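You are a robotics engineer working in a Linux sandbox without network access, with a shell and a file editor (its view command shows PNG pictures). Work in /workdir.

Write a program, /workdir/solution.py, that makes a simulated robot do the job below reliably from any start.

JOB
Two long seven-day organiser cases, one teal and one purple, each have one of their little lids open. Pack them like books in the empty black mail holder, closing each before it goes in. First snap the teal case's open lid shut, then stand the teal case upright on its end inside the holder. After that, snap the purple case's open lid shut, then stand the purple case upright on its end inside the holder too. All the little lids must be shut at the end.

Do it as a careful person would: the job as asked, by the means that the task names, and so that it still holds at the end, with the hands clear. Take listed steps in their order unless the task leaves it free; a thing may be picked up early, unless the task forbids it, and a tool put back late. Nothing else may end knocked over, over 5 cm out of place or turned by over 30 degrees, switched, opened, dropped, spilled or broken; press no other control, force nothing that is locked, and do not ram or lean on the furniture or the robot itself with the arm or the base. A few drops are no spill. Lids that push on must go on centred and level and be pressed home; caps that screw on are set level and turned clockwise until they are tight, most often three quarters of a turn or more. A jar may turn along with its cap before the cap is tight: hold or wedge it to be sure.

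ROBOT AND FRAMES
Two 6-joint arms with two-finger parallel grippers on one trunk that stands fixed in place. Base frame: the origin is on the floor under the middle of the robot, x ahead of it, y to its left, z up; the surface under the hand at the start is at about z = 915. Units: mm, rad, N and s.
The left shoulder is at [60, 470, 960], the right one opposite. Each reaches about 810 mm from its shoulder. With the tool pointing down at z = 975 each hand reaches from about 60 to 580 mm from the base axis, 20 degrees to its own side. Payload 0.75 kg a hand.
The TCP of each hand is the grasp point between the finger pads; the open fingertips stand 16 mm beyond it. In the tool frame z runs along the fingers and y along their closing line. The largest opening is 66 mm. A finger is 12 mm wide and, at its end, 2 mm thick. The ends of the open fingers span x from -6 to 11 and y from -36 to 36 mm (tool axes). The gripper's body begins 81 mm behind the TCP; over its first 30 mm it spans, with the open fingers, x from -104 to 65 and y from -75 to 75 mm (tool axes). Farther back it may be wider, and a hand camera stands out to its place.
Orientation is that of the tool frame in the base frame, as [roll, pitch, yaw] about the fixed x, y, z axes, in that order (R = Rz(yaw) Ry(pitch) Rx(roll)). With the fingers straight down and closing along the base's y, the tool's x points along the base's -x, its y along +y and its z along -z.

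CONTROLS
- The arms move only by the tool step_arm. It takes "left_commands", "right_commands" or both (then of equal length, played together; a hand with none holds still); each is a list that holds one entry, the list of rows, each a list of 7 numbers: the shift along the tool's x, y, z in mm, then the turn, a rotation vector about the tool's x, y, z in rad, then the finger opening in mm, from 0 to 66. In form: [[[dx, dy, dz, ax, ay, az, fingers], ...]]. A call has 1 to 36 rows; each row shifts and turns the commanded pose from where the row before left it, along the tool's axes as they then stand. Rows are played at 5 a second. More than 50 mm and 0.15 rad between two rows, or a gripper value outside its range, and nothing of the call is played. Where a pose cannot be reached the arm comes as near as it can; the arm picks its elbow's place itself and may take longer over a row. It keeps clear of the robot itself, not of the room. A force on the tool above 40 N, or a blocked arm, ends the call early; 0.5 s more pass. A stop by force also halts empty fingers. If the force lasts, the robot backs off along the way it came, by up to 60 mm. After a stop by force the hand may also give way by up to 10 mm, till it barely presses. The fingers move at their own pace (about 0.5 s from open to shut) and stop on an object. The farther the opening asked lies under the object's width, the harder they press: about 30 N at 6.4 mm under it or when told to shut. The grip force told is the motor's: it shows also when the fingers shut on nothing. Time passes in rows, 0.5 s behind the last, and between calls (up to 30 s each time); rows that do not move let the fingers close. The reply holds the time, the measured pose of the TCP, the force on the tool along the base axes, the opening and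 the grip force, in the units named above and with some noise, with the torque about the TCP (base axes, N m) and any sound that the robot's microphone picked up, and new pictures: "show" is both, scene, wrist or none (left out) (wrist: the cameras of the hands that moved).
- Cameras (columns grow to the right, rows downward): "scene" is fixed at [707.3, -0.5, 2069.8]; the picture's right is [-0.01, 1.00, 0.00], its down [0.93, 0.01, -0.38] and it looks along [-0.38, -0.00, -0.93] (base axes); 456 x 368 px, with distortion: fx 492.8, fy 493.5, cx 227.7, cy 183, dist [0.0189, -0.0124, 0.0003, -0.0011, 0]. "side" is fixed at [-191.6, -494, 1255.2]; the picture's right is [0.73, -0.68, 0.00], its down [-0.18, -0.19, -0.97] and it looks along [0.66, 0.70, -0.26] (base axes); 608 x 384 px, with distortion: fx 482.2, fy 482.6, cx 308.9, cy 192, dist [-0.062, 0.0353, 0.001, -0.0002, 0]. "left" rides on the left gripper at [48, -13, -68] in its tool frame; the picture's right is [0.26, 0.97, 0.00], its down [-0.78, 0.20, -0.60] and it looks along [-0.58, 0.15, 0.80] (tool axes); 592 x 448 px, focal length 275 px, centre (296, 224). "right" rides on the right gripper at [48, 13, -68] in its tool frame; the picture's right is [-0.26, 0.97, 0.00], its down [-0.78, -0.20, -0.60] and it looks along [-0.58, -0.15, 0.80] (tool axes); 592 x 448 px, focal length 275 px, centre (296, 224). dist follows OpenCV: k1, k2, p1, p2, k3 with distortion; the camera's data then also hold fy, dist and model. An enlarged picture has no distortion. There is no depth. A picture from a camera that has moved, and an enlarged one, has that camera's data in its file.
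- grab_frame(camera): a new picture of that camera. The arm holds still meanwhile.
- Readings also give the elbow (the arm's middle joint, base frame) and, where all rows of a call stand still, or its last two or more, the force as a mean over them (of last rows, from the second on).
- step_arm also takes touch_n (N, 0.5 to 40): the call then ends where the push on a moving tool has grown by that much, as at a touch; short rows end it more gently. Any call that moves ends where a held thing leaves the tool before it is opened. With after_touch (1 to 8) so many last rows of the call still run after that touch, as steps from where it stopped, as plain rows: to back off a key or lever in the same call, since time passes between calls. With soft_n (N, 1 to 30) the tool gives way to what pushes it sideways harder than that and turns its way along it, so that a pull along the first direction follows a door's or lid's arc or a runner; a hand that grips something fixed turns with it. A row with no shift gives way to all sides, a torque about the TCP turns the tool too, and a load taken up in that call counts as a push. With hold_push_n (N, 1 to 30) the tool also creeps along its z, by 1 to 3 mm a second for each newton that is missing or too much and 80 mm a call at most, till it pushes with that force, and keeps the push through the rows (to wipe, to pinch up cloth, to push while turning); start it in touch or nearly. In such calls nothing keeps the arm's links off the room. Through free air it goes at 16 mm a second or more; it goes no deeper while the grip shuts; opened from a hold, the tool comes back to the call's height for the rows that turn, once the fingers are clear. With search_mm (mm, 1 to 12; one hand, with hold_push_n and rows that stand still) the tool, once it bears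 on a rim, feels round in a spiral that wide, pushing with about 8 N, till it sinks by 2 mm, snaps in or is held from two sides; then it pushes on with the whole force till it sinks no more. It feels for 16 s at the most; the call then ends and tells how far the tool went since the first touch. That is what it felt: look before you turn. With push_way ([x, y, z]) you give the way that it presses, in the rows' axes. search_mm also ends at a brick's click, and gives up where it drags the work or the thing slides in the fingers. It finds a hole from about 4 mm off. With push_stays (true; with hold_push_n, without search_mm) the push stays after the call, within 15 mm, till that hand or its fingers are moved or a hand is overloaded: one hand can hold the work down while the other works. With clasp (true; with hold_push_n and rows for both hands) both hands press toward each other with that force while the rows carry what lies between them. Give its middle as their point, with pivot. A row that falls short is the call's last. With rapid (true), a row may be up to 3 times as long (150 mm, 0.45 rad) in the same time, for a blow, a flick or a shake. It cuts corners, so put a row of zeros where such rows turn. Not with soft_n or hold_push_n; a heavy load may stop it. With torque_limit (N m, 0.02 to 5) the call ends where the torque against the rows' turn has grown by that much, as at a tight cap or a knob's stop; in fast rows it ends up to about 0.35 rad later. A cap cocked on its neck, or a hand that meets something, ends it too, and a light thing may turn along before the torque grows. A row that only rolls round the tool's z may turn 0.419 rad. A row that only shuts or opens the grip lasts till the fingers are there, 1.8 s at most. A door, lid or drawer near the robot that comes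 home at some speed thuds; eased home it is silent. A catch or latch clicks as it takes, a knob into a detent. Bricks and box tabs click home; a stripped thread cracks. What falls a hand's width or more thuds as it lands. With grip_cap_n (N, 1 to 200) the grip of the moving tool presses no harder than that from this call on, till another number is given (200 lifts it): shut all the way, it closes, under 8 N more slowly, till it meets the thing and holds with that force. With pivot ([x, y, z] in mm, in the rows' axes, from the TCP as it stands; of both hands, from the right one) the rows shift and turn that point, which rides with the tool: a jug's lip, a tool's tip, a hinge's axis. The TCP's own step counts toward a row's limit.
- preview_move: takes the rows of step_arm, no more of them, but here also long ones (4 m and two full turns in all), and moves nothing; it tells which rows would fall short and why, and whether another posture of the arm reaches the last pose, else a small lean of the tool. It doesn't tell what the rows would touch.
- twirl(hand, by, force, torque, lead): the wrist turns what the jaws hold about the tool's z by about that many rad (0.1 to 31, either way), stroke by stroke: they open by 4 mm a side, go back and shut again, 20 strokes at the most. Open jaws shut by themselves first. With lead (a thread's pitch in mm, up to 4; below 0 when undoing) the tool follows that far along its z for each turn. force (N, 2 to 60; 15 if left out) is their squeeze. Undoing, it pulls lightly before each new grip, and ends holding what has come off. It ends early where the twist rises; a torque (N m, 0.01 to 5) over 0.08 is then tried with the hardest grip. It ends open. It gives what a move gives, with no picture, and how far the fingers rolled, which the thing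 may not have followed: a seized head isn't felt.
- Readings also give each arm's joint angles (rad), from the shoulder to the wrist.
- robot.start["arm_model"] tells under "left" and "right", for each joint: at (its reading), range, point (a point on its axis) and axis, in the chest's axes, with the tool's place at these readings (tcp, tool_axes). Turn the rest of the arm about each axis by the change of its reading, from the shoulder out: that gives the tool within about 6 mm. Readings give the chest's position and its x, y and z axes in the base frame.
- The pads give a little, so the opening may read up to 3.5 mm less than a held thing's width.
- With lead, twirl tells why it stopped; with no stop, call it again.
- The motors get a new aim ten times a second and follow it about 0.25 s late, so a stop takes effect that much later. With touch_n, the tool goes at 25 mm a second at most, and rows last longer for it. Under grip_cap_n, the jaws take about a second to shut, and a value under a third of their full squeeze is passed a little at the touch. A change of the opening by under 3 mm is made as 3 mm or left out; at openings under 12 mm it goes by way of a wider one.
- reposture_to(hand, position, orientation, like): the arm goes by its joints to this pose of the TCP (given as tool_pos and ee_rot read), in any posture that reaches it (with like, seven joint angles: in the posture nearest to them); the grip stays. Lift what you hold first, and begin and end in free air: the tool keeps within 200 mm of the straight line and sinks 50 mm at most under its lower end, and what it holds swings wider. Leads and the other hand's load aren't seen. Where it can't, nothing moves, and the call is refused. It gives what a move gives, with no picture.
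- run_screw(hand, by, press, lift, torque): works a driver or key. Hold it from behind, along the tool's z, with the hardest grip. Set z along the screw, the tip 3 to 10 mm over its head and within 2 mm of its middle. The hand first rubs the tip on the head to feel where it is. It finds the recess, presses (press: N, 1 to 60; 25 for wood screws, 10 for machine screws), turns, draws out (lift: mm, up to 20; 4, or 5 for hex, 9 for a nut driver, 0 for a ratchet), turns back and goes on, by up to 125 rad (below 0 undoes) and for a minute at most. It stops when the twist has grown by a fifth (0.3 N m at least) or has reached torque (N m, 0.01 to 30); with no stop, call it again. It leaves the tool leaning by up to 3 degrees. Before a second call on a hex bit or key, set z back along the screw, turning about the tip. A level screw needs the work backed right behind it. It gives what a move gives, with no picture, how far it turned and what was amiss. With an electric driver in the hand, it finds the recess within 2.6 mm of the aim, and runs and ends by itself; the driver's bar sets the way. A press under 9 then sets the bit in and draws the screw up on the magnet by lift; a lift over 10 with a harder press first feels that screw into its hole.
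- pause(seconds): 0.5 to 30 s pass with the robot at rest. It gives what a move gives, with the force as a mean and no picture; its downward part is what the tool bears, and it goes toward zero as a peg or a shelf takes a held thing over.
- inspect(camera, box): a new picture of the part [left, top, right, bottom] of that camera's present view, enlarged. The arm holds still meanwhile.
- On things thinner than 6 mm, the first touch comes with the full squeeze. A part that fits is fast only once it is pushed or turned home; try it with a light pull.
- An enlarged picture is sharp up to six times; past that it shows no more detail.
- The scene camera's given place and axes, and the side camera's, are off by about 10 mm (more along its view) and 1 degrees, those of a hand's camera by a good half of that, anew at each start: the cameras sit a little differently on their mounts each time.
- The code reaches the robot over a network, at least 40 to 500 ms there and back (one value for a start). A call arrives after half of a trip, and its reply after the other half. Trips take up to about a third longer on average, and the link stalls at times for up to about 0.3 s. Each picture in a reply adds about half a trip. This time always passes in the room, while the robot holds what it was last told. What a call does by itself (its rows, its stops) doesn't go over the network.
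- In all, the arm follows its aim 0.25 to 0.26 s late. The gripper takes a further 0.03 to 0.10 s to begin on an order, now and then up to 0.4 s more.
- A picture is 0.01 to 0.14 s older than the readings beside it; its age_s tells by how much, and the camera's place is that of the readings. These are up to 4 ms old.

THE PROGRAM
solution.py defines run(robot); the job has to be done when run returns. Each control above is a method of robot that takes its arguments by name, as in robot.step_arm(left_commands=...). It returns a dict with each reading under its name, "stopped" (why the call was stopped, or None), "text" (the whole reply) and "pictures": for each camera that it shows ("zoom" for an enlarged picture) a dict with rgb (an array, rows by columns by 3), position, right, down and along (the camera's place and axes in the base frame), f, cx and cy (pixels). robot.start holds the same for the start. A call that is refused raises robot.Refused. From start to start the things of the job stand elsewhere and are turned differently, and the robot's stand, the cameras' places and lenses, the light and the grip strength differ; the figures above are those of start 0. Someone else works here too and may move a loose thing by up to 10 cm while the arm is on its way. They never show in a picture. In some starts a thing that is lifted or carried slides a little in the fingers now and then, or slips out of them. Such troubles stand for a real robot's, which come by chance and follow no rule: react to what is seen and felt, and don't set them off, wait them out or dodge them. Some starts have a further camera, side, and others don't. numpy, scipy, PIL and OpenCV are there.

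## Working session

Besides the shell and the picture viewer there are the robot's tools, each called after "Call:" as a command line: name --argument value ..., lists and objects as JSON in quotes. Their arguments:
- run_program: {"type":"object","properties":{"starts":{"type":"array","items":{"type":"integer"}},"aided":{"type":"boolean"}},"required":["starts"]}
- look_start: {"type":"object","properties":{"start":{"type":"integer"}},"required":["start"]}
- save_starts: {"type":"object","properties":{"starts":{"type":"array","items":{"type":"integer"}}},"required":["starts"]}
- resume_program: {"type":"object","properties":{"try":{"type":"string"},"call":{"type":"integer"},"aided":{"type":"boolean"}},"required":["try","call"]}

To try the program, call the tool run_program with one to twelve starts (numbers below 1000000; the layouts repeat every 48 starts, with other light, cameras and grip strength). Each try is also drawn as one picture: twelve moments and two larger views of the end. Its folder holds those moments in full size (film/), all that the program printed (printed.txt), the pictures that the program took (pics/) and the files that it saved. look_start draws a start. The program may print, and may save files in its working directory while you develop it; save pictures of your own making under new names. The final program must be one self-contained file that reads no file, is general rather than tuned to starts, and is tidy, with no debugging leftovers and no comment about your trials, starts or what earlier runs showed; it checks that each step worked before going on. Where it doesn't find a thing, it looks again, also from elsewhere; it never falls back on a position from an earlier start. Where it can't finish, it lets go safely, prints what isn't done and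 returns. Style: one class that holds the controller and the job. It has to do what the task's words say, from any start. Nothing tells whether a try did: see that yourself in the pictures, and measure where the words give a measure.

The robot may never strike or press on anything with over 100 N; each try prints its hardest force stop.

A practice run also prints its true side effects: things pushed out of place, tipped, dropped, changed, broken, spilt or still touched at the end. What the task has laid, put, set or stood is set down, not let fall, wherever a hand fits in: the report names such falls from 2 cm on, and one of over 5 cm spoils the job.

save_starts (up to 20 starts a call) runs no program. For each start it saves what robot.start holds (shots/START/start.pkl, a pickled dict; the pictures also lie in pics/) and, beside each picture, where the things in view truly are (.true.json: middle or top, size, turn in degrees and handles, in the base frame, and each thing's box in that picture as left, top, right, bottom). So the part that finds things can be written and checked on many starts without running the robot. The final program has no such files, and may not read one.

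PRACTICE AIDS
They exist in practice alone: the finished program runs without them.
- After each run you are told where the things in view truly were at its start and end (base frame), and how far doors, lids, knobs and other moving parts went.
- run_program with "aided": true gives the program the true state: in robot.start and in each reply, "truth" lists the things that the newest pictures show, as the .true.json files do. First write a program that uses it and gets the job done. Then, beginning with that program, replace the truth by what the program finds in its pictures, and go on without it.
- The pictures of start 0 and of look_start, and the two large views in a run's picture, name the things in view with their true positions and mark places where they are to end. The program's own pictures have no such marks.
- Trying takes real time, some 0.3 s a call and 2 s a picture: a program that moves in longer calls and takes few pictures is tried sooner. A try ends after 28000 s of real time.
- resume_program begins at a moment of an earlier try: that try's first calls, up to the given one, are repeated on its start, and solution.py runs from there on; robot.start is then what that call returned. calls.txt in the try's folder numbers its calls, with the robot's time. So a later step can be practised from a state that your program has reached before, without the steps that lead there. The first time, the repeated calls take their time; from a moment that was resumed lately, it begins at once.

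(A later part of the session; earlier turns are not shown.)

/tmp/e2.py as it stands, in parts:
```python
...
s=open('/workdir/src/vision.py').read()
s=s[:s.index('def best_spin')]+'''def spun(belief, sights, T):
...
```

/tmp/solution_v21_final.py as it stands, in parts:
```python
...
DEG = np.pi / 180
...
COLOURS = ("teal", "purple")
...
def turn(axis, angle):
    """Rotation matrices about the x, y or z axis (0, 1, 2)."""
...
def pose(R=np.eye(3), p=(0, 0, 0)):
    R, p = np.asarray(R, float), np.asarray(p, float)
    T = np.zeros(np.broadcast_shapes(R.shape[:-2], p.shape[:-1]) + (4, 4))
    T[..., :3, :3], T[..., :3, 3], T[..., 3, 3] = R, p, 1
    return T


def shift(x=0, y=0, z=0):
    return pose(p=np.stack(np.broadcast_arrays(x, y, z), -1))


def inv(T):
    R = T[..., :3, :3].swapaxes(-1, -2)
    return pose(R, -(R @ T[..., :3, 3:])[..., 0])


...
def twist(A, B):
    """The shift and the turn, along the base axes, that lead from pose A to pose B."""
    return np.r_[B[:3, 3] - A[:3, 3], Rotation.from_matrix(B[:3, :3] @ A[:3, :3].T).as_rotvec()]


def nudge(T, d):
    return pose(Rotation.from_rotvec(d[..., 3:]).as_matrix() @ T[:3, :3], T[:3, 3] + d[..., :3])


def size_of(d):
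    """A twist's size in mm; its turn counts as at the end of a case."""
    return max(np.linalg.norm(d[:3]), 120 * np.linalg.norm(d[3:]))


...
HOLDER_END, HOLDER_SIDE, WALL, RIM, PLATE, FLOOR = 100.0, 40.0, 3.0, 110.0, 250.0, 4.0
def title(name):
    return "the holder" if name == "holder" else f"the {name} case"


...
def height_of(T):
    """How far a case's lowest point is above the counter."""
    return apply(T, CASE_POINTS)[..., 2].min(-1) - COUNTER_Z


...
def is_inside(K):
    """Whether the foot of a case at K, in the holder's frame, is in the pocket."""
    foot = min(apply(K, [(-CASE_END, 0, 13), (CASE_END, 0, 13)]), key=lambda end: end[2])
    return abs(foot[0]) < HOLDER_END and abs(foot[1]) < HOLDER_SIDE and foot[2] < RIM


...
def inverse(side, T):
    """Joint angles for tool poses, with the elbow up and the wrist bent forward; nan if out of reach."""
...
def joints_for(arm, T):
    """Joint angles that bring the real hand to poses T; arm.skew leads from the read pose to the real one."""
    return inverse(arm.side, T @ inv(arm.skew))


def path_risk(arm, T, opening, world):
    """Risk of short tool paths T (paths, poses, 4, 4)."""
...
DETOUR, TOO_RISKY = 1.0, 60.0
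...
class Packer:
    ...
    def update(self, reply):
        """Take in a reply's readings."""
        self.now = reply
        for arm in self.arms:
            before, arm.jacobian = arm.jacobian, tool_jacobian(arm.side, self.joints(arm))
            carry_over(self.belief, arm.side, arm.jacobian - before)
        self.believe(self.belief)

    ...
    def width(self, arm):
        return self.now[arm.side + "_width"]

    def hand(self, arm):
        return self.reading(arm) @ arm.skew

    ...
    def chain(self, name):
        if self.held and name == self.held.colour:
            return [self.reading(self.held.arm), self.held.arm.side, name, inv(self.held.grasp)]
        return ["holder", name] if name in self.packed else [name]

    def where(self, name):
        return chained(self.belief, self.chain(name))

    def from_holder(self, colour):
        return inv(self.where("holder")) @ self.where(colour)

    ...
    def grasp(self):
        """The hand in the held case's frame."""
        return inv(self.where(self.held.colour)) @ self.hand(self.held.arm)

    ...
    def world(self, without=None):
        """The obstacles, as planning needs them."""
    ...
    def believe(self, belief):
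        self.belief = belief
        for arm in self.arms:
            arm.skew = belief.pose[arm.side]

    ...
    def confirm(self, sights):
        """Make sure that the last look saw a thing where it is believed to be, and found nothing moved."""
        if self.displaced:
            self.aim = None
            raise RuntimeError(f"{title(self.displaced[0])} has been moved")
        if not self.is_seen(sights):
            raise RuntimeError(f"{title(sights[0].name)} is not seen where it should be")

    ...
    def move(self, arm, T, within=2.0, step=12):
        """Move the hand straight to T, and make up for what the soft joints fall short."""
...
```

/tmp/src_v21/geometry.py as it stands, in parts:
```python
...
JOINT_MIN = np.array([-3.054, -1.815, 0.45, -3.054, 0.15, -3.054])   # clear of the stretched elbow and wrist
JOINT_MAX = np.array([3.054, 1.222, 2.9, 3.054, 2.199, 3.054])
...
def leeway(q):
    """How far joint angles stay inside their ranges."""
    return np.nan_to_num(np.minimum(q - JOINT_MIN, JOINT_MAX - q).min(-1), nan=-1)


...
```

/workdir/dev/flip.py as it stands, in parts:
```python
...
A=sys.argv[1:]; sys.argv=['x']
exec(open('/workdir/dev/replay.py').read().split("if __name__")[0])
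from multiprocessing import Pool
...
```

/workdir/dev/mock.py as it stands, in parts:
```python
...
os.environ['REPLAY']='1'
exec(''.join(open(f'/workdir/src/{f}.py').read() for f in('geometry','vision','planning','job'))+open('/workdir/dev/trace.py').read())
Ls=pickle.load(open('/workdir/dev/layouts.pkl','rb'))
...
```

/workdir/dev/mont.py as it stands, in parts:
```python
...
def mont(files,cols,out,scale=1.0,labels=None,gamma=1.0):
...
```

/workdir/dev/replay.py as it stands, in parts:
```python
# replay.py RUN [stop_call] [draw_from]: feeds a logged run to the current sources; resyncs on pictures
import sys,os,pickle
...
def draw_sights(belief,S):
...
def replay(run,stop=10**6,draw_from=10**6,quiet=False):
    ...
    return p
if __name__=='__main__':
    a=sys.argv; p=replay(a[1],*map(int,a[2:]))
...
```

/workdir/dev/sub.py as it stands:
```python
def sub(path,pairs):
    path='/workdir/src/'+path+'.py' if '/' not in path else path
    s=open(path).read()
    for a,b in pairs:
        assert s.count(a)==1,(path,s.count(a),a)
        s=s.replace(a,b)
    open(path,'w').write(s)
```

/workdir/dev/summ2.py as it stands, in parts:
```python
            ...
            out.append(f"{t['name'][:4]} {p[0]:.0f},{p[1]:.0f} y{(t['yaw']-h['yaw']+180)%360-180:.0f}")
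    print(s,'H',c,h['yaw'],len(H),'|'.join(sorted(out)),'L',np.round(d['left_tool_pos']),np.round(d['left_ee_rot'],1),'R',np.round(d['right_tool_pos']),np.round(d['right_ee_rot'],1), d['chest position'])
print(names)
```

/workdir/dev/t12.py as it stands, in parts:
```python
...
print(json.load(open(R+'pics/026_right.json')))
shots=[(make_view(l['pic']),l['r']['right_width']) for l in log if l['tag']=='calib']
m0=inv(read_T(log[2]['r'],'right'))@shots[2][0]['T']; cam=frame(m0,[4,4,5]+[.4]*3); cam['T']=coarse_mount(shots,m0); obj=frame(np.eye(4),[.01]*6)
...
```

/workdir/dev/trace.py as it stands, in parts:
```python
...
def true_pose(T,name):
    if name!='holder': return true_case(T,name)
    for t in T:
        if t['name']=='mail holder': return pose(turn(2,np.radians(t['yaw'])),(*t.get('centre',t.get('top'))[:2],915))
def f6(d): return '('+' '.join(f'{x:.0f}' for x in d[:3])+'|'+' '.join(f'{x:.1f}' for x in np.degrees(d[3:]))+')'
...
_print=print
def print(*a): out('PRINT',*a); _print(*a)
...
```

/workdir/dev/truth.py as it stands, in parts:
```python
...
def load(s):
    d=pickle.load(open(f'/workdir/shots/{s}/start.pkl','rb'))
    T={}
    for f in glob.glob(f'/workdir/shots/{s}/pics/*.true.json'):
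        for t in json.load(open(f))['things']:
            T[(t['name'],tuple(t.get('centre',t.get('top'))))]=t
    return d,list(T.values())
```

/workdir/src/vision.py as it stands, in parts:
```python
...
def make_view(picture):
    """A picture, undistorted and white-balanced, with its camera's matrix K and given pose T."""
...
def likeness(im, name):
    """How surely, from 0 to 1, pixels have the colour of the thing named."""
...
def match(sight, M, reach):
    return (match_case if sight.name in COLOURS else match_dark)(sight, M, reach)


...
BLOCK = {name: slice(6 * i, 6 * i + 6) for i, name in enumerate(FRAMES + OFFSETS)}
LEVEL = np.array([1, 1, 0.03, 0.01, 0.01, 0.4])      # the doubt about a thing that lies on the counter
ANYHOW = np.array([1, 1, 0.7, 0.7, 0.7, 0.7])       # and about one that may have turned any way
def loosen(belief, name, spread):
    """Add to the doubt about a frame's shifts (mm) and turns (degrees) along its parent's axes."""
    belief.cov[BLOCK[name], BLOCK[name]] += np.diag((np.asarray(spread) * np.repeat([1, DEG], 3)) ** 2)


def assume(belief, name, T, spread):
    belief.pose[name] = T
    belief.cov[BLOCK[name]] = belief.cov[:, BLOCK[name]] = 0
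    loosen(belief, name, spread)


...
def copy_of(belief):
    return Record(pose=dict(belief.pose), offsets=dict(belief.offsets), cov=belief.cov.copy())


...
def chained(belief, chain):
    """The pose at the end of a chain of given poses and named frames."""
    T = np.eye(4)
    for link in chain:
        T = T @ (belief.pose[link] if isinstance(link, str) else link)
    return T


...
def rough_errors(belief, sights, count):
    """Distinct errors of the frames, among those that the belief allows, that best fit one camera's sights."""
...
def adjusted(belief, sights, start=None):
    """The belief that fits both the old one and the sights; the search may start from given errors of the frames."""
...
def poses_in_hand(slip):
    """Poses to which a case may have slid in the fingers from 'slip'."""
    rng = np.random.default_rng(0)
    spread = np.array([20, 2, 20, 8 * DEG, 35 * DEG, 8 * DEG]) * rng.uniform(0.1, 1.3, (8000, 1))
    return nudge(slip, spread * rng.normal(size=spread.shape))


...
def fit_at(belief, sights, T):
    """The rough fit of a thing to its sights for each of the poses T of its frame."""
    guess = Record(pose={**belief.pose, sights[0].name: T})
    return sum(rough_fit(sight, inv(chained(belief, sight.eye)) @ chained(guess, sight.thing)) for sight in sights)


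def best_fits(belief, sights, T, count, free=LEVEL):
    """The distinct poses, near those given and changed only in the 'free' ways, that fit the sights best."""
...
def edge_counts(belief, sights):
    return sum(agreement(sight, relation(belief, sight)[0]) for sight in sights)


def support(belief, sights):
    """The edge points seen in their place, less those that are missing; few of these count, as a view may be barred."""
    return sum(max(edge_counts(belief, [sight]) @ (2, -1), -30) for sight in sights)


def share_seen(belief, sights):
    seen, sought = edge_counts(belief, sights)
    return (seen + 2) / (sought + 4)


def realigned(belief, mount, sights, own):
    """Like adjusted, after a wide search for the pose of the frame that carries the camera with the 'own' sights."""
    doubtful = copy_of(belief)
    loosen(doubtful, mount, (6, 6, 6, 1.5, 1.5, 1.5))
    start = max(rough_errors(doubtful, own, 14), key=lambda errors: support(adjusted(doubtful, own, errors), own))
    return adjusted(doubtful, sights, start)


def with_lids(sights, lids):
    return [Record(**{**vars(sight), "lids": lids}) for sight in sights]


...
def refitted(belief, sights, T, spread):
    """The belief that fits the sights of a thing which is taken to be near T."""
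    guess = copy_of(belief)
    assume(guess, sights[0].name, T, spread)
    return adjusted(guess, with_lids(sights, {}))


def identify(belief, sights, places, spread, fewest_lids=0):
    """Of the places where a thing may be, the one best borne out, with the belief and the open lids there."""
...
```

```bash
mkdir -p /tmp/r573 && cd /workdir && cat > dev/rep573.py <<'E'
# scripted replay of a try that has no log: pictures + camera data only
import sys,json,os,pickle
sys.argv=sys.argv[:1]+sys.argv[1:]
exec(open('/workdir/dev/replay.py').read().split("if __name__")[0])
from PIL import Image
D='/workdir/runs/024_start573/pics/'
def pic(n):
    j=json.load(open(D+n+'.json')); j['rgb']=np.array(Image.open(D+n+'.png').convert('RGB')); return j
out=lambda *a:_print(*a,flush=True)
p=replay('025_start573',46,quiet=True)
arm=p.arms[1]; now=dict(p.now)
dump=pickle.load(open('/workdir/runs/026_start573/dump.pkl','rb'))
for k,v in dump[0].items():
    if k.startswith('left_'): now[k]=v
class Bot:
    n=0; truth=dict(p.robot.truth); q=[]
    def grab_frame(s,camera): return {'pictures':{camera:pic(s.q.pop(0))}}
    def inspect(s,camera,box): return {'pictures':{'zoom':pic(s.q.pop(0))}}
bot=p.robot=Bot()
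def goto(n,w):
    T=make_view(pic(n)).T@inv(arm.lens); q=inverse('right',T)
    now.update({'right_tool_pos':T[:3,3],'right_ee_rot':Rotation.from_matrix(T[:3,:3]).as_euler('xyz'),'right_joint angles':np.insert(q,2,0),'right_width':w})
    p.update(dict(now)); bot.n=n
p.grip=lambda a,o: (setattr(a,'opening',o),p.now.update(right_width=o))
def look(h,z=None,w=65.9,pre=[]):
    goto(f'{h:03d}_right',w); bot.q=pre+[f'{h:03d}_right']+([f'{x:03d}_zoom' for x in z] if z else []); t=time.time(); s=p.look(arm,wide=bool(z)); out('      %.0fs'%(time.time()-t),'teal in H',f6(twist(np.eye(4),p.from_holder('teal'))),'sd hand',np.degrees(np.sqrt(np.diag(p.belief.cov)[BLOCK['right']][3:]))); return s
def grab(h,lift):
    goto(f'{h:03d}_right',46.8); T=p.hand(arm)
    K=p.where('teal'); G=inv(K)@T; z=24
    G=inv(K)@shift(z=K[2,3]+z-T[2,3])@T; G[1,3]=-4
    p.held=Record(colour='teal',arm=arm,grasp=G,plan=None,origin=T,mishaps=0); assume(p.belief,'teal',np.eye(4),(2,1.5,2,3,3,3)); arm.opening=0; bot.truth.pop('teal',None)
look(70,(71,72),pre=['068_right']); look(76); grab(84,50); look(84,(85,86),46.8); look(93,(94,95),46.8); look(99,(100,101),46.8)
T=p.where('teal'); p.held=None; arm.opening=66; assume(p.belief,'teal',pose(turn(2,np.arctan2(T[1,0],T[0,0])),(*T[:2,3],915)),6*LEVEL)
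look(109,(110,112)); look(120,(121,122)); look(126); grab(135,50)
for h,z in((135,(136,137)),(145,(146,147)),(162,(163,164)),(169,(170,172)),(180,(181,182))): look(h,z,46.8)
for r in dump:
    T=true_pose(r['truth'],'teal')
    if T is not None: bot.truth['teal']=T
keep=copy_of(p.belief),arm.seen_at
S=look(186,(187,188),46.8)
mont(draw_sights(p.belief,sum(S.values(),[])),3,'/tmp/m1.png',1.0)
pickle.dump((p.prior,S,bot.truth),open('/tmp/r573/s.pkl','wb'))
E
export OMP_NUM_THREADS=1 OPENBLAS_NUM_THREADS=1; timeout 550 python -W ignore dev/rep573.py 2>&1 | cut -c1-260 | tail -40
```

```text
     ! 39 ['heard'] None
   press 8 #39 (2 1 -7|-0.7 -0.1 0.4) [2.4, -4.5, 13.9]
   lens #46 [-7.6  3.5 13.5] [78, 90, 89, 78]
   look #46 h:128/153,186/256,16/16 t:111/126,253/286,247/303 p:71/92,281/297,188/211 skew(8 -6 -3|3.3 2.6 -0.3) eh(3 2 -0|0.1 0.1 0.1) et(5 -0 -0|-0.4 -0.7 -0.2) ep(5 0 -0|-0.4 -0.5 -0.1)
take teal #46 t=105
  slots 11s [ 5.5  5.5 10.7  0.   0. ]
  plan_standing 4s left risk 7.6 pick 1.8 face 0 from (20,-167,179) grasp [-99.4  -4.   26. ] z[ 0.5  0.  -0.9] x[-0.9  0.  -0.5] goal (220,-50,-105)
   lens #070_right [ 0.1  5.3 -4. ] [55, 86, 92]
   look #070_right h:171/194,117/143,25/25 t:281/319,213/236,108/125 p:224/257,284/297,34/37 skew(3 -4 -2|0.4 1.3 -5.7) eh(3 2 -0|0.1 0.1 0.0) et(4 0 -0|-0.4 -0.7 -0.3) ep(5 1 -0|-0.5 -0.5 -0.0)
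      3s teal in H (21 -166 1|-0.4 0.4 178.5) sd hand [0.4 0.4 0.4]
   lens #076_right [ 0.1  5.3 -4.1] [55, 86, 93, 82]
   look #076_right h:25/25 t:111/123 p:27/30 skew(3 -4 -2|0.4 1.3 -5.9) eh(3 2 -0|0.1 0.1 0.0) et(4 1 -0|-0.4 -0.7 -0.4) ep(5 1 -0|-0.5 -0.5 0.1)
      2s teal in H (21 -166 1|-0.4 0.4 178.4) sd hand [0.4 0.4 0.4]
   look #084_right h:168/194,101/127,27/27 t:238/268,215/235,133/144 p:219/257,272/297,55/70 skew(4 -4 -2|0.0 1.1 -5.7) slip(1 -1 1|1.4 -0.5 0.6) w46.8 eh(3 1 -0|0.1 0.1 -0.1) ep(5 0 -0|-0.5 -0.5 -0.2)
      2s teal in H (23 -162 49|0.7 -1.5 178.8) sd hand [0.4 0.3 0.3]
   look #093_right h:169/194,114/136,36/36 t:151/177,219/235,123/133 p:213/257,275/299,33/41 skew(3 -4 -2|0.4 1.3 -5.9) slip(2 -1 1|3.2 -2.2 1.3) w46.8 eh(3 1 -0|0.1 0.2 0.0) ep(5 0 -0|-0.5 -0.6 -0.2)
      2s teal in H (-43 -167 45|-2.0 3.0 -178.9) sd hand [0.4 0.3 0.3]
   look #099_right h:171/194,171/193,25/25 t:240/266,198/211,124/137 p:217/257,281/297,24/27 skew(2 -5 -2|0.5 1.3 -6.0) slip(2 -1 1|3.3 -2.9 1.3) w46.8 eh(3 1 -0|0.1 0.2 0.1) ep(5 0 -0|-0.5 -0.6 -0.2)
      2s teal in H (-41 -169 13|0.3 0.0 180.0) sd hand [0.4 0.4 0.3]
   lens #109_right [ 0.1  5.2 -4. ] [55, 86, 93, 82, 76]
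   look #109_right h:170/194,182/212,22/22 t:292/321,217/230,87/100 p:222/257,278/297,15/16 skew(3 -4 -3|0.6 1.3 -5.9) eh(3 1 -0|0.1 0.2 0.0) ep(5 0 -0|-0.5 -0.6 -0.2)
      3s teal in H (-41 -168 1|0.1 -0.3 -179.7) sd hand [0.4 0.4 0.3]
   lens #120_right [ 0.2  5.2 -4.1] [55, 86, 93, 82, 76, 62]
   look #120_right h:168/194,32/63,0/0 t:197/223,236/250,99/111 p:228/257,280/297,0/0 skew(6 1 -1|-1.7 1.6 -3.9) eh(3 2 -0|0.1 0.2 0.0) ep(5 0 -0|-0.5 -0.6 -0.3)
      5s teal in H (-41 -168 1|0.1 -0.3 -179.7) sd hand [1.1 0.8 0.5]
   lens #126_right [ 0.2  5.2 -4.1] [54, 86, 93, 82, 76, 62, 58]
   look #126_right h:0/0 t:91/99 p:0/0 skew(6 1 -0|-1.9 1.1 -4.0) eh(3 2 -0|0.1 0.2 0.0) ep(5 0 -0|-0.5 -0.6 -0.3)
      2s teal in H (-40 -168 1|0.1 -0.3 -179.6) sd hand [1.  0.6 0.6]
   look #135_right h:169/194,28/54,0/0 t:194/226,202/213,89/112 p:222/257,276/299,0/0 skew(6 1 -1|-1.8 1.4 -3.8) slip(2 -1 -0|0.1 -0.0 0.4) w46.8 eh(3 2 -0|0.1 0.2 0.0) ep(5 0 -0|-0.5 -0.6 -0.3)
      1s teal in H (-39 -166 52|-0.4 0.1 179.7) sd hand [0.8 0.4 0.5]
   look #145_right h:153/176,107/158,53/53 t:160/195,190/201,96/113 p:151/178,280/297,0/0 skew(3 1 2|-0.3 1.4 -4.9) slip(2 -1 -1|2.3 -0.7 0.5) w46.8 eh(3 1 -0|0.1 0.2 0.1) ep(5 -0 -0|-0.5 -0.7 -0.2)
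      2s teal in H (36 -149 180|-16.0 -66.1 122.4) sd hand [0.3 0.4 0.3]
   look #162_right h:90/105,141/190,0/0 t:59/95,91/115,81/110 p:214/257,271/311,0/0 skew(6 4 2|0.1 0.7 -5.0) slip(2 -1 -0|2.0 -0.3 0.2) w46.8 eh(3 1 -0|0.1 0.2 0.1) ep(5 -0 -0|-0.6 -0.7 -0.2)
      2s teal in H (1 21 263|34.3 -97.9 44.8) sd hand [1.2 0.5 0.7]
   look #169_right h:90/104,149/196,0/0 t:72/96,165/182,90/114 p:221/257,274/311,0/0 skew(6 2 3|0.1 0.9 -4.4) slip(2 -1 -3|5.2 -0.8 0.1) w46.8 eh(3 1 -0|0.1 0.2 0.2) ep(5 -0 -0|-0.6 -0.7 -0.3)
      2s teal in H (-19 -41 300|30.8 -98.3 51.1) sd hand [1.1 0.5 0.5]
   look #180_right h:117/132,146/198,0/0 t:67/99,89/125,92/114 p:233/257,271/311,0/0 skew(8 1 4|-0.0 1.8 -4.4) slip(2 -1 -2|6.6 -0.9 0.4) w46.8 eh(3 1 -0|0.1 0.2 0.3) ep(5 -0 -0|-0.6 -0.7 -0.3)
      1s teal in H (-86 20 250|47.4 -90.3 62.6) sd hand [1.1 0.5 0.6]
   look #186_right h:108/119,96/145,0/0 t:42/50,40/48,83/113 p:219/257,272/307,0/0 skew(9 2 5|-0.4 2.1 -4.7) slip(2 -1 -2|6.9 -0.9 0.5) w46.8 eh(3 1 -0|0.1 0.2 0.3) et(2 2 -1|-0.5 -0.8 2.0) ep(5 -0 -0|-0.6 -0.7 -0.3)
      2s teal in H (-71 21 198|50.9 -85.2 59.8) sd hand [1.2 0.5 0.6]
```

```bash
cd /workdir && cat >> dev/rep573.py <<'E'
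seen=S; sights=sum(seen.values(),[]); nearby=[seen[n][-1] for n in p.found]; b=p.belief; prior=p.prior
def rep(tag,x):
    K=chained(x,p.chain('teal')); out(tag,'support',support(x,sights),[tuple(map(int,edge_counts(x,[s]))) for s in seen['teal']],'err',f6(twist(bot.truth['teal'],K)),'skew',f6(twist(np.eye(4),x.pose['right'])),'slip',f6(twist(np.eye(4),x.pose['teal'])),'holder',f6(twist(bot.truth['holder'],x.pose['holder'])),'lens',f6(twist(b.pose['right lens'],x.pose['right lens'])))
rep('belief',b)
t=time.time(); rep('realigned',realigned(prior,'right',sights,nearby)); out(time.time()-t)
t=time.time(); places=[prior.pose['teal'],*best_fits(prior,seen['teal'],poses_in_hand(prior.pose['teal']),2,ANYHOW)]
for T in places: rep('slid',identify(prior,seen['teal'],[T],6*ANYHOW).belief)
out(time.time()-t)
doubtful=copy_of(prior); loosen(doubtful,'right',(6,6,6,1.5,1.5,1.5))
for e in rough_errors(doubtful,nearby,14): out('   start',f6(e[BLOCK['right']]),support(adjusted(doubtful,nearby,e),nearby)); rep('  cand',adjusted(doubtful,sights,e))
E
export OMP_NUM_THREADS=1 OPENBLAS_NUM_THREADS=1; timeout 550 python -W ignore dev/rep573.py 2>&1 | cut -c1-230 | tail -35 | grep -v start
```

```text
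belief support 681.0 [(42, 50), (40, 48), (83, 113)] err (2 2 -1|-0.5 -0.8 2.0) skew (9 2 5|-0.4 2.1 -4.7) slip (2 -1 -2|6.9 -0.9 0.5) holder (3 1 -0|0.1 0.2 0.3) lens (0 0 0|0.0 0.0 0.0)
realigned support 682.0 [(42, 49), (40, 48), (83, 113)] err (1 2 -1|-0.3 -1.3 1.9) skew (9 4 6|-0.4 2.3 -5.2) slip (2 -1 -2|7.0 -0.9 0.5) holder (3 1 -0|0.1 0.2 0.3) lens (-0 0 -0|0.0 0.0 -0.0)
2.3163511753082275
slid support 482.0 [(13, 103), (10, 40), (20, 105)] err (-10 31 16|15.0 2.5 7.6) skew (8 1 4|-0.0 1.1 -4.7) slip (-1 -2 3|3.0 -15.8 -3.6) holder (3 1 -0|0.1 0.2 0.3) lens (-0 0 -0|0.0 0.0 0.0)
slid support 509.0 [(31, 159), (28, 47), (15, 100)] err (-3 34 17|20.1 4.7 -3.8) skew (9 2 5|0.4 1.7 -4.6) slip (2 0 -4|14.6 -20.3 -4.6) holder (3 1 -0|0.1 0.2 0.3) lens (-0 -0 -0|-0.0 0.0 -0.0)
slid support 472.0 [(31, 92), (11, 77), (29, 194)] err (1 -2 4|-4.1 -4.9 15.6) skew (9 0 4|0.3 1.8 -4.3) slip (-5 -1 2|-8.1 2.4 -1.1) holder (3 1 -0|0.1 0.2 0.3) lens (0 -0 -0|-0.0 0.0 -0.0)
2.145185708999634
  cand support 682.0 [(42, 49), (40, 48), (83, 113)] err (1 2 -1|-0.3 -1.3 1.9) skew (9 4 6|-0.4 2.3 -5.2) slip (2 -1 -2|7.0 -0.9 0.5) holder (3 1 -0|0.1 0.2 0.3) lens (-0 0 -0|0.0 0.0 -0.0)
  cand support 682.0 [(42, 49), (40, 48), (83, 113)] err (1 2 -1|-0.3 -1.3 1.9) skew (9 4 6|-0.4 2.3 -5.2) slip (2 -1 -2|7.0 -0.9 0.5) holder (3 1 -0|0.1 0.2 0.3) lens (-0 0 -0|0.0 0.0 -0.0)
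  cand support 682.0 [(42, 49), (40, 48), (83, 113)] err (1 2 -1|-0.3 -1.3 1.9) skew (9 4 6|-0.4 2.3 -5.2) slip (2 -1 -2|7.0 -0.9 0.5) holder (3 1 -0|0.1 0.2 0.3) lens (-0 0 -0|0.0 0.0 -0.0)
  cand support 680.0 [(42, 49), (40, 48), (82, 113)] err (1 2 -1|-0.3 -1.3 1.9) skew (9 4 6|-0.4 2.3 -5.2) slip (2 -1 -2|7.0 -0.9 0.5) holder (3 1 -0|0.1 0.2 0.3) lens (-0 0 -0|0.0 0.0 -0.0)
  cand support 682.0 [(42, 49), (40, 48), (83, 113)] err (1 2 -1|-0.3 -1.3 1.9) skew (9 4 6|-0.4 2.3 -5.2) slip (2 -1 -2|7.0 -0.9 0.5) holder (3 1 -0|0.1 0.2 0.3) lens (-0 0 -0|0.0 0.0 -0.0)
  cand support 682.0 [(42, 49), (40, 48), (83, 113)] err (1 2 -1|-0.3 -1.3 1.9) skew (9 4 6|-0.4 2.3 -5.2) slip (2 -1 -2|7.0 -0.9 0.5) holder (3 1 -0|0.1 0.2 0.3) lens (-0 0 -0|0.0 0.0 -0.0)
  cand support 682.0 [(42, 49), (40, 48), (83, 113)] err (1 2 -1|-0.3 -1.3 1.9) skew (9 4 6|-0.4 2.3 -5.2) slip (2 -1 -2|7.0 -0.9 0.5) holder (3 1 -0|0.1 0.2 0.3) lens (-0 0 -0|0.0 0.0 -0.0)
  cand support 682.0 [(42, 49), (40, 48), (83, 113)] err (1 2 -1|-0.3 -1.3 1.9) skew (9 4 6|-0.4 2.3 -5.2) slip (2 -1 -2|7.0 -0.9 0.5) holder (3 1 -0|0.1 0.2 0.3) lens (-0 0 -0|0.0 0.0 -0.0)
  cand support 682.0 [(42, 49), (40, 48), (83, 113)] err (1 2 -1|-0.3 -1.3 1.9) skew (9 4 6|-0.4 2.3 -5.2) slip (2 -1 -2|7.0 -0.9 0.5) holder (3 1 -0|0.1 0.2 0.3) lens (-0 0 -0|0.0 0.0 -0.0)
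  cand support 682.0 [(42, 49), (40, 48), (83, 113)] err (1 2 -1|-0.3 -1.3 1.9) skew (9 4 6|-0.4 2.3 -5.2) slip (2 -1 -2|7.0 -0.9 0.5) holder (3 1 -0|0.1 0.2 0.3) lens (-0 0 -0|0.0 0.0 -0.0)
  cand support 682.0 [(42, 49), (40, 48), (83, 113)] err (1 2 -1|-0.3 -1.3 1.9) skew (9 4 6|-0.4 2.3 -5.2) slip (2 -1 -2|7.0 -0.9 0.5) holder (3 1 -0|0.1 0.2 0.3) lens (-0 0 -0|0.0 0.0 -0.0)
  cand support 682.0 [(42, 49), (40, 48), (83, 113)] err (1 2 -1|-0.3 -1.3 1.9) skew (9 4 6|-0.4 2.3 -5.2) slip (2 -1 -2|7.0 -0.9 0.5) holder (3 1 -0|0.1 0.2 0.3) lens (-0 0 -0|0.0 0.0 -0.0)
  cand support 682.0 [(42, 49), (40, 48), (83, 113)] err (1 2 -1|-0.3 -1.3 1.9) skew (9 4 6|-0.4 2.3 -5.2) slip (2 -1 -2|7.0 -0.9 0.5) holder (3 1 -0|0.1 0.2 0.3) lens (-0 0 -0|0.0 0.0 -0.0)
  cand support 682.0 [(42, 49), (40, 48), (83, 113)] err (1 2 -1|-0.3 -1.3 1.9) skew (9 4 6|-0.4 2.3 -5.2) slip (2 -1 -2|7.0 -0.9 0.5) holder (3 1 -0|0.1 0.2 0.3) lens (-0 0 -0|0.0 0.0 -0.0)
```

View /tmp/m1.png

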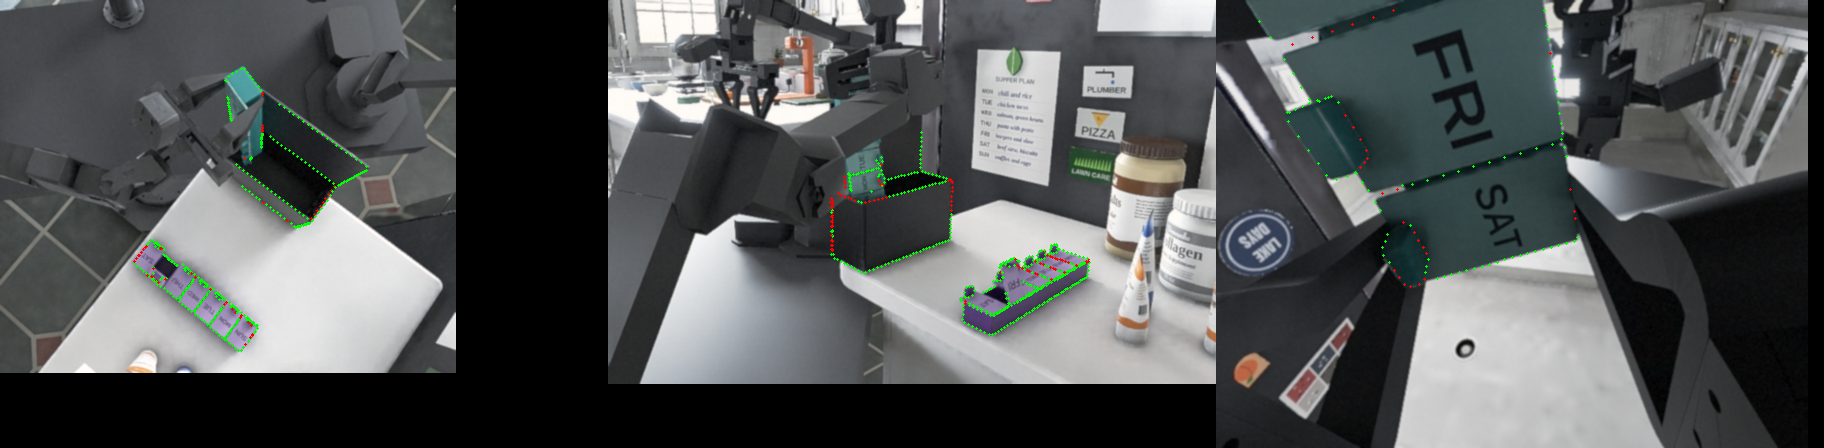

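```bash
cd /workdir && cat > /tmp/mc.py <<'E'
import pickle,sys
exec(''.join(open(f'/workdir/src/{f}.py').read() for f in('geometry','vision')))
np.set_printoptions(suppress=True,linewidth=200,precision=1)
prior,seen,truth=pickle.load(open('/tmp/r573/s.pkl','rb')); sights=sum(seen.values(),[]); rng=np.random.default_rng(1)
def err(b): return np.degrees(np.linalg.norm(twist(truth['teal'],chained(b,seen['teal'][0].thing))[3:]))
for k in range(24):
    b=copy_of(prior); b.pose['teal']=nudge(b.pose['teal'],rng.normal(size=6)*np.repeat([.7,.7*DEG],3)); b.pose['right']=nudge(b.pose['right'],rng.normal(size=6)*np.repeat([1,.5*DEG],3))
    r=[adjusted(b,sights,s) for s in (None,np.zeros(len(b.cov)))]
    print(k,*[f"err {err(x):.1f} sup {support(x,sights):.0f} share {share_seen(x,seen['teal']):.2f} |" for x in r])
E
export OMP_NUM_THREADS=1 OPENBLAS_NUM_THREADS=1; timeout 550 python -W ignore /tmp/mc.py
```

```text
0 err 2.4 sup 679 share 0.77 | err 2.5 sup 680 share 0.77 |
1 err 2.3 sup 680 share 0.77 | err 2.3 sup 682 share 0.78 |
2 err 1.4 sup 678 share 0.77 | err 1.4 sup 678 share 0.77 |
3 err 2.0 sup 678 share 0.77 | err 2.0 sup 678 share 0.77 |
4 err 2.4 sup 673 share 0.76 | err 2.5 sup 669 share 0.75 |
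5 err 1.9 sup 677 share 0.77 | err 1.9 sup 677 share 0.77 |
6 err 1.8 sup 676 share 0.77 | err 2.0 sup 681 share 0.78 |
7 err 2.3 sup 682 share 0.78 | err 2.2 sup 680 share 0.78 |
8 err 2.0 sup 681 share 0.78 | err 2.1 sup 683 share 0.78 |
9 err 1.9 sup 677 share 0.77 | err 1.9 sup 677 share 0.77 |
10 err 2.2 sup 680 share 0.77 | err 2.2 sup 682 share 0.78 |
11 err 14.9 sup 473 share 0.21 | err 1.5 sup 680 share 0.77 |
12 err 2.5 sup 672 share 0.75 | err 2.5 sup 672 share 0.76 |
13 err 2.1 sup 684 share 0.78 | err 2.1 sup 683 share 0.78 |
14 err 2.6 sup 686 share 0.78 | err 2.6 sup 685 share 0.78 |
15 err 1.5 sup 670 share 0.75 | err 1.5 sup 668 share 0.75 |
16 err 2.0 sup 674 share 0.76 | err 1.9 sup 678 share 0.78 |
17 err 2.0 sup 678 share 0.77 | err 2.0 sup 678 share 0.77 |
18 err 2.3 sup 678 share 0.77 | err 2.3 sup 677 share 0.77 |
19 err 1.4 sup 665 share 0.74 | err 1.4 sup 665 share 0.74 |
20 err 2.3 sup 687 share 0.79 | err 2.2 sup 683 share 0.78 |
21 err 1.6 sup 665 share 0.74 | err 1.6 sup 668 share 0.75 |
22 err 0.5 sup 672 share 0.75 | err 0.6 sup 672 share 0.75 |
23 err 1.8 sup 682 share 0.78 | err 1.8 sup 682 share 0.78 |
```

```bash
cd /workdir && cat > /tmp/sh.py <<'E'
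import glob,re,numpy as np
rows=[]
for f in sorted(glob.glob('/workdir/runs/0[12][0-9]_*/trace.txt')):
    if int(f.split('/')[-2][:3])<17: continue
    col=None; step=None
    for l in open(f):
        m=re.match(r'take (\w+)',l)
        if m: col=m.group(1)[0]
        if not l.startswith(' '): step=l.split()[0]
        if 'look #' in l and 'slip' in l and col:
            m=re.search(r' %s:([\d/,]+)'%col,l)
            if not m: continue
            v=np.array([list(map(int,x.split('/'))) for x in m.group(1).split(',')]); s=(v[:,0].sum()+2)/(v[:,1].sum()+4)
            rows.append((s,f.split('/')[-2],step,l.split()[1],m.group(1)))
rows.sort(); print(len(rows),np.percentile([r[0] for r in rows],[0.5,1,2,5,10,50]).round(2))
for r in rows[:22]: print('%.2f'%r[0],*r[1:])
E
python /tmp/sh.py; cat > /tmp/lw.py <<'E'
import glob,pickle,numpy as np
exec(open('/workdir/src/geometry.py').read())
for f in sorted(glob.glob('/workdir/runs/02[0-5]_*/log.pkl')):
    s,log=pickle.load(open(f,'rb')); w=[]
    for side in('left','right'):
        q=np.array([np.delete(r[side+'_joint angles'],2) for m,kw,r in log if side+'_commands' in kw] or [np.ones(6)]); m=np.minimum(q-JOINT_MIN,JOINT_MAX-q); i,j=np.unravel_index(m.argmin(),m.shape)
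        w.append('%.2f(q%d@%d) start %.2f'%(m.min(),j+1,i,leeway(np.delete(s[side+'_joint angles'],2))))
    if '-' in ''.join(w): print(f.split('/')[-2],*w,sep=' | ')
E
timeout 500 python /tmp/lw.py; cat dev/sub.py
```

```text
1200 [0.29 0.35 0.51 0.66 0.7  0.82]
0.01 021_start391 stand #124 0/266,1/184,1/241
0.13 017_start347 stand #252 0/0,2/54,14/76
0.26 018_start353 lay_down #112 71/175,0/179,68/176
0.27 018_start353 lay_down #108 79/185,0/185,69/177
0.28 018_start353 put_back #138 69/102,0/39,16/167
0.28 018_start353 lay_down #118 77/187,0/193,80/177
0.29 018_start353 lay_down #103 69/172,0/176,82/179
0.29 018_start353 lay_down #128 80/185,0/186,80/175
0.30 018_start353 lay_down #132 84/193,0/195,83/177
0.32 018_start353 lay_down #123 77/181,14/153,72/178
0.33 018_start353 lay_down #98 68/118,0/26,37/179
0.35 018_start353 lay_down #93 69/129,0/19,44/179
0.35 018_start353 lay_down #88 44/80,8/91,69/174
0.38 018_start353 put_back #143 40/77,10/128,92/174
0.43 018_start353 lay_down #83 35/64,37/139,90/175
0.44 019_start353 lay_down #806 169/220,0/296,105/110
0.46 019_start353 lay_down #251 139/151,0/169,37/61
0.47 019_start353 lay_down #256 138/151,0/170,40/61
0.47 019_start353 lay_down #242 148/152,0/169,31/61
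0.48 019_start353 lay_down #265 141/156,0/169,43/61
0.48 019_start353 lay_down #261 145/158,0/168,40/61
0.48 019_start353 take #237 123/173,49/181,28/59
020_start380 | 0.06(q3@0) start -0.09 | 0.22(q3@69) start 0.40
022_start452 | -0.00(q3@1) start -0.09 | 0.08(q3@212) start 0.48
022_start468 | 0.63(q5@0) start 0.49 | -0.00(q6@17) start 0.48
023_start495 | 0.37(q5@3) start 0.49 | -0.02(q3@46) start 0.47
023_start496 | 0.13(q5@124) start 0.27 | -0.03(q3@179) start 0.30
025_start573 | 0.05(q5@86) start 0.47 | 0.22(q5@0) start -0.07
def sub(path,pairs):
    path='/workdir/src/'+path+'.py' if '/' not in path else path
    s=open(path).read()
    for a,b in pairs:
        assert s.count(a)==1,(path,s.count(a),a)
        s=s.replace(a,b)
    open(path,'w').write(s)
```

```bash
cd /workdir && python - <<'E'
import sys; sys.path.insert(0,'dev')
from sub import sub
sub('vision',[('''def poses_on_counter(belief, sights, rests, around, reach):''','''def tracked(belief, sights):
    """Like adjusted, with or without its rough search, whichever fits better: a very close view may mislead that."""
    starts = [None] * any(sight.name in COLOURS for sight in sights) + [np.zeros(len(belief.cov))]
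    return max((adjusted(belief, sights, start) for start in starts), key=lambda fit: support(fit, sights))


def poses_on_counter(belief, sights, rests, around, reach):'''),
('''    return adjusted(guess, with_lids(sights, {}))''','''    return tracked(guess, with_lids(sights, {}))''')])
sub('job',[('self.belief, adjusted(self.belief, sights + fingers)','self.belief, tracked(self.belief, sights + fingers)'),
('belief = adjusted(self.belief, sights)','belief = tracked(self.belief, sights)'),
('belief = adjusted(self.belief, sound + fingers)','belief = tracked(self.belief, sound + fingers)'),
('''        clicks = self.clicks
        for attempt in range(8):''','''        if leeway(joints_for(arm, T)) < -0.1:
            raise RuntimeError(f"the {arm.side} arm would have to reach too far")
        clicks = self.clicks
        for attempt in range(8):'''),
('''        held = self.held if self.held and self.held.arm is arm else None
''','''        held = self.held if self.held and self.held.arm is arm else None
        if held and is_inside(self.from_holder(held.colour)):
            self.move(arm, shift(z=RIM + 15 - height_of(self.where(held.colour))) @ self.hand(arm), 8, 8)
'''),
('''        """Bring the held case, by sight, to the pose that target() gives."""''','''        """Bring the held case, by sight, to the pose that target() gives; a big correction has to be sure and safe."""'''),
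('''            self.confirm(self.look(arm)[colour])
            miss = size_of(twist(self.where(colour), target()))
            if miss < within:
                return
''','''            sights = self.look(arm)[colour]
            self.confirm(sights)
            miss = size_of(twist(self.where(colour), target()))
            if miss < within:
                return
            risk = path_risk(arm, np.array([[target() @ self.grasp()]]), self.width(arm), self.world(colour))[0]
            if miss > 15 and (risk > TOO_RISKY or share_seen(self.belief, sights) < 0.4):
                raise RuntimeError(f"{title(colour)} can't safely be set straight")
''')])
E
awk 'length>120' src/*.py; cat > /tmp/mc2.py <<'E'
import sys
src=open('/workdir/dev/rep573.py').read().split('S=look(186')[0]
exec(src.replace("out=lambda *a:_print(*a,flush=True)","out=lambda *a:None"))
rng=np.random.default_rng(1); held=p.held
for k in range(16):
    p.believe(copy_of(keep[0])); arm.seen_at=keep[1]; goto('180_right',46.8)
    d=rng.normal(size=6)*np.repeat([.7,.7*DEG],3) if k<4 else rng.normal(size=6)*(6,.7,6,2*DEG,12*DEG,2*DEG)
    p.belief.pose['teal']=nudge(p.belief.pose['teal'],d); t=time.time()
    S=look(186,(187,188),46.8)
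    _print(k,f6(d),'err',f6(twist(bot.truth['teal'],p.where('teal'))),'share %.2f'%share_seen(p.belief,S['teal']),'%.0fs'%(time.time()-t),flush=True)
E
export OMP_NUM_THREADS=1 OPENBLAS_NUM_THREADS=1; timeout 550 python -W ignore /tmp/mc2.py 2>&1 | tail -17; cat dev/mockall.sh
```

```text
1 (-0 0 0|0.2 0.0 0.4) err (2 2 -0|-0.3 -0.8 1.9) share 0.78 2s
2 (-1 -0 -0|0.4 0.0 -0.2) err (2 2 -0|-0.4 -0.7 1.9) share 0.78 2s
3 (-1 -0 0|-0.2 0.9 0.7) err (2 2 -0|-0.4 -0.7 2.0) share 0.78 2s
4 (-16 -1 -1|-0.8 2.6 0.4) err (2 -1 15|0.1 0.2 2.5) share 0.19 8s
5 (13 -1 -2|4.1 7.8 1.3) err (2 2 -0|-0.4 -0.6 1.0) share 0.77 3s
6 (-3 -1 1|0.2 -14.7 -1.4) err (-16 29 16|14.8 8.2 5.0) share 0.24 11s
7 (-0 -1 -1|0.2 0.4 -1.0) err (2 2 -0|-0.4 -0.7 2.0) share 0.78 3s
8 (4 1 2|-1.6 8.8 -1.0) err (2 2 -1|-0.4 -1.0 2.5) share 0.78 3s
Traceback (most recent call last):
  File "/tmp/mc2.py", line 9, in <module>
    S=look(186,(187,188),46.8)
  File "<string>", line 26, in look
  File "<string>", line 2151, in g
  File "<string>", line 1593, in look
  File "<string>", line 2152, in g
  File "<string>", line 2178, in <lambda>
TypeError: %d format: a real number is required, not str
#!/bin/bash
export OMP_NUM_THREADS=1 OPENBLAS_NUM_THREADS=1; cd /workdir; rm -f /tmp/way_*.pkl
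L=$(python -c "import pickle;print(*sorted(pickle.load(open('dev/layouts.pkl','rb'))))"); [ $# -gt 0 ] && L="$@"
echo $L | tr ' ' '\n' | xargs -P2 -n3 timeout 400 python -W ignore dev/mock.py > /tmp/mock.txt 2>&1; sort -n /tmp/mock.txt | cut -c1-250
```

```bash
cd /workdir && grep -c SLID runs/0{17,18,19,20,21,22,23}_*/trace.txt | grep -v ':0' | tr '\n' ' '; echo; cat > /tmp/mc3.py <<'E'
import pickle,sys,time
exec(''.join(open(f'/workdir/src/{f}.py').read() for f in('geometry','vision')))
np.set_printoptions(suppress=True,linewidth=200,precision=2)
prior,seen,truth=pickle.load(open('/tmp/r573/s.pkl','rb')); S=seen['teal']; rng=np.random.default_rng(1)
good=tracked(prior,sum(seen.values(),[])); slip=good.pose['teal']
def f6(d): return '('+' '.join(f'{x:.0f}' for x in d[:3])+'|'+' '.join(f'{x:.1f}' for x in np.degrees(d[3:]))+')'
print('true',[fit_at(prior,[s],slip[None])[0].round(3) for s in S])
for T in best_fits(prior,S,poses_in_hand(slip),6,ANYHOW): print(f6(twist(slip,T)),[fit_at(prior,[s],T[None])[0].round(3) for s in S])
s=S[-1]; im=np.clip(s.view.im,0,255).astype(np.uint8)[...,::-1].copy()
cv2.imwrite('/tmp/m1.png',np.hstack([im,np.dstack([likeness(s.view.im,'teal')*255]*3),np.dstack([np.clip(s.depth*2,0,255)]*3)]))
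E
export OMP_NUM_THREADS=1 OPENBLAS_NUM_THREADS=1; timeout 550 python -W ignore /tmp/mc3.py
```

```text
runs/017_start342/trace.txt:1 runs/017_start347/trace.txt:1 runs/018_start353/trace.txt:8 runs/019_start353/trace.txt:2 runs/020_start381/trace.txt:1 runs/021_start415/trace.txt:1 runs/022_start445/trace.txt:1 runs/022_start457/trace.txt:1 runs/023_start481/trace.txt:1 runs/023_start487/trace.txt:1 runs/023_start509/trace.txt:1 
true [np.float32(0.24), np.float32(0.072), np.float32(0.227)]
(-6 -2 1|6.5 -15.7 -2.9) [np.float32(0.427), np.float32(0.07), np.float32(0.234)]
(-8 -1 4|-22.5 3.2 -2.5) [np.float32(0.316), np.float32(0.081), np.float32(0.256)]
(-3 2 -0|23.7 8.3 0.8) [np.float32(0.232), np.float32(0.123), np.float32(0.253)]
(-16 -3 7|-6.2 45.0 18.6) [np.float32(0.151), np.float32(0.181), np.float32(0.21)]
(37 1 23|-10.3 -18.4 6.3) [np.float32(0.359), np.float32(0.0), np.float32(0.142)]
(32 -6 -6|-5.9 -13.8 24.9) [np.float32(0.328), np.float32(0.0), np.float32(0.172)][ WARN:0@2.259] global loadsave.cpp:1063 imwrite_ Unsupported depth image for selected encoder is fallbacked to CV_8U.
```

```bash
cd /workdir && for r in 017_start342 020_start381 021_start415 023_start481 023_start487 023_start509; do echo $r; grep -E "SLID|slip" runs/$r/trace.txt | grep -B1 -A1 SLID | grep -o -E "SLID.*|look #[0-9]+| [tp]:[0-9/,]+|slip\([^)]*\)" | tr '\n' ' '; echo; done; cat > /tmp/mc3.py <<'E'
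import pickle,sys,time
exec(''.join(open(f'/workdir/src/{f}.py').read() for f in('geometry','vision')))
np.set_printoptions(suppress=True,linewidth=200,precision=2)
prior,seen,truth=pickle.load(open('/tmp/r573/s.pkl','rb')); S=seen['teal']; rng=np.random.default_rng(1)
good=tracked(prior,sum(seen.values(),[])); slip=good.pose['teal']
def f6(d): return '('+' '.join(f'{x:.0f}' for x in d[:3])+'|'+' '.join(f'{x:.1f}' for x in np.degrees(d[3:]))+')'
for x in (-12,-8,-4,0,4,8,12):
    row=[]
    for a in (-15,-10,-5,0,5,10,15):
        b=refitted(prior,S,nudge(slip,np.array([x,0,0,0,a*DEG,0])),np.array([6,1,6,2,6,2])); row.append('%.2f'%share_seen(b,S))
    print(x,*row)
t=time.time(); refitted(prior,S,slip,6*ANYHOW); print(time.time()-t)
E
export OMP_NUM_THREADS=1 OPENBLAS_NUM_THREADS=1; timeout 550 python -W ignore /tmp/mc3.py
```

```text
017_start342
SLID #91 look #91  t:95/179,77/96,171/222  p:101/141,160/167,30/39 slip(1 1 -0|-0.9 -0.4 -0.7) 
020_start381
look #406  t:0/0,187/193,18/21  p:29/29,143/145,163/218 slip(1 0 -1|-0.3 -3.3 -0.2) SLID #416 look #416  t:14/20,182/195,0/0  p:2/9,143/145,130/175 slip(2 0 2|-0.7 0.1 -2.6) 
021_start415
look #77  t:86/99,241/292,76/115  p:131/196,226/239,0/0 slip(1 1 -0|0.7 -5.5 1.9) SLID #82 look #82  t:48/60,245/267,62/87  p:121/181,233/250,0/0 slip(2 0 -1|-9.4 -27.9 4.3) 
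023_start481
look #267  t:9/12,113/147,22/25  p:135/161,147/191,138/189 slip(0 1 0|0.3 -0.2 0.0) SLID #274 look #274  t:10/11,131/152,39/43  p:126/151,43/172,138/185 slip(0 1 0|0.4 -0.3 0.2) 
023_start487
look #274  t:26/28,23/42,32/40  p:47/53,8/26,128/179 slip(1 1 0|-1.4 -0.1 -0.2) SLID #279 look #279  t:26/28,24/42,40/46  p:41/50,10/27,130/183 slip(1 1 0|-1.6 -0.1 -0.2) 
023_start509
look #110  t:52/55,84/114,133/146  p:136/147,181/293,0/0 slip(3 -1 8|0.3 2.1 -1.6) SLID #172 look #172  t:60/78,113/128,0/0  p:179/192,23/31,107/127 slip(-0 0 -0|0.4 -0.0 0.2) 
-12 0.23 0.21 0.34 0.38 0.32 0.32 0.32
-8 0.23 0.21 0.38 0.38 0.77 0.67 0.38
-4 0.27 0.77 0.77 0.77 0.77 0.78 0.72
0 0.25 0.78 0.77 0.77 0.77 0.77 0.76
4 0.25 0.77 0.77 0.77 0.77 0.77 0.77
8 0.23 0.39 0.78 0.39 0.77 0.77 0.77
12 0.18 0.39 0.41 0.39 0.37 0.77 0.77
0.7028539180755615
```

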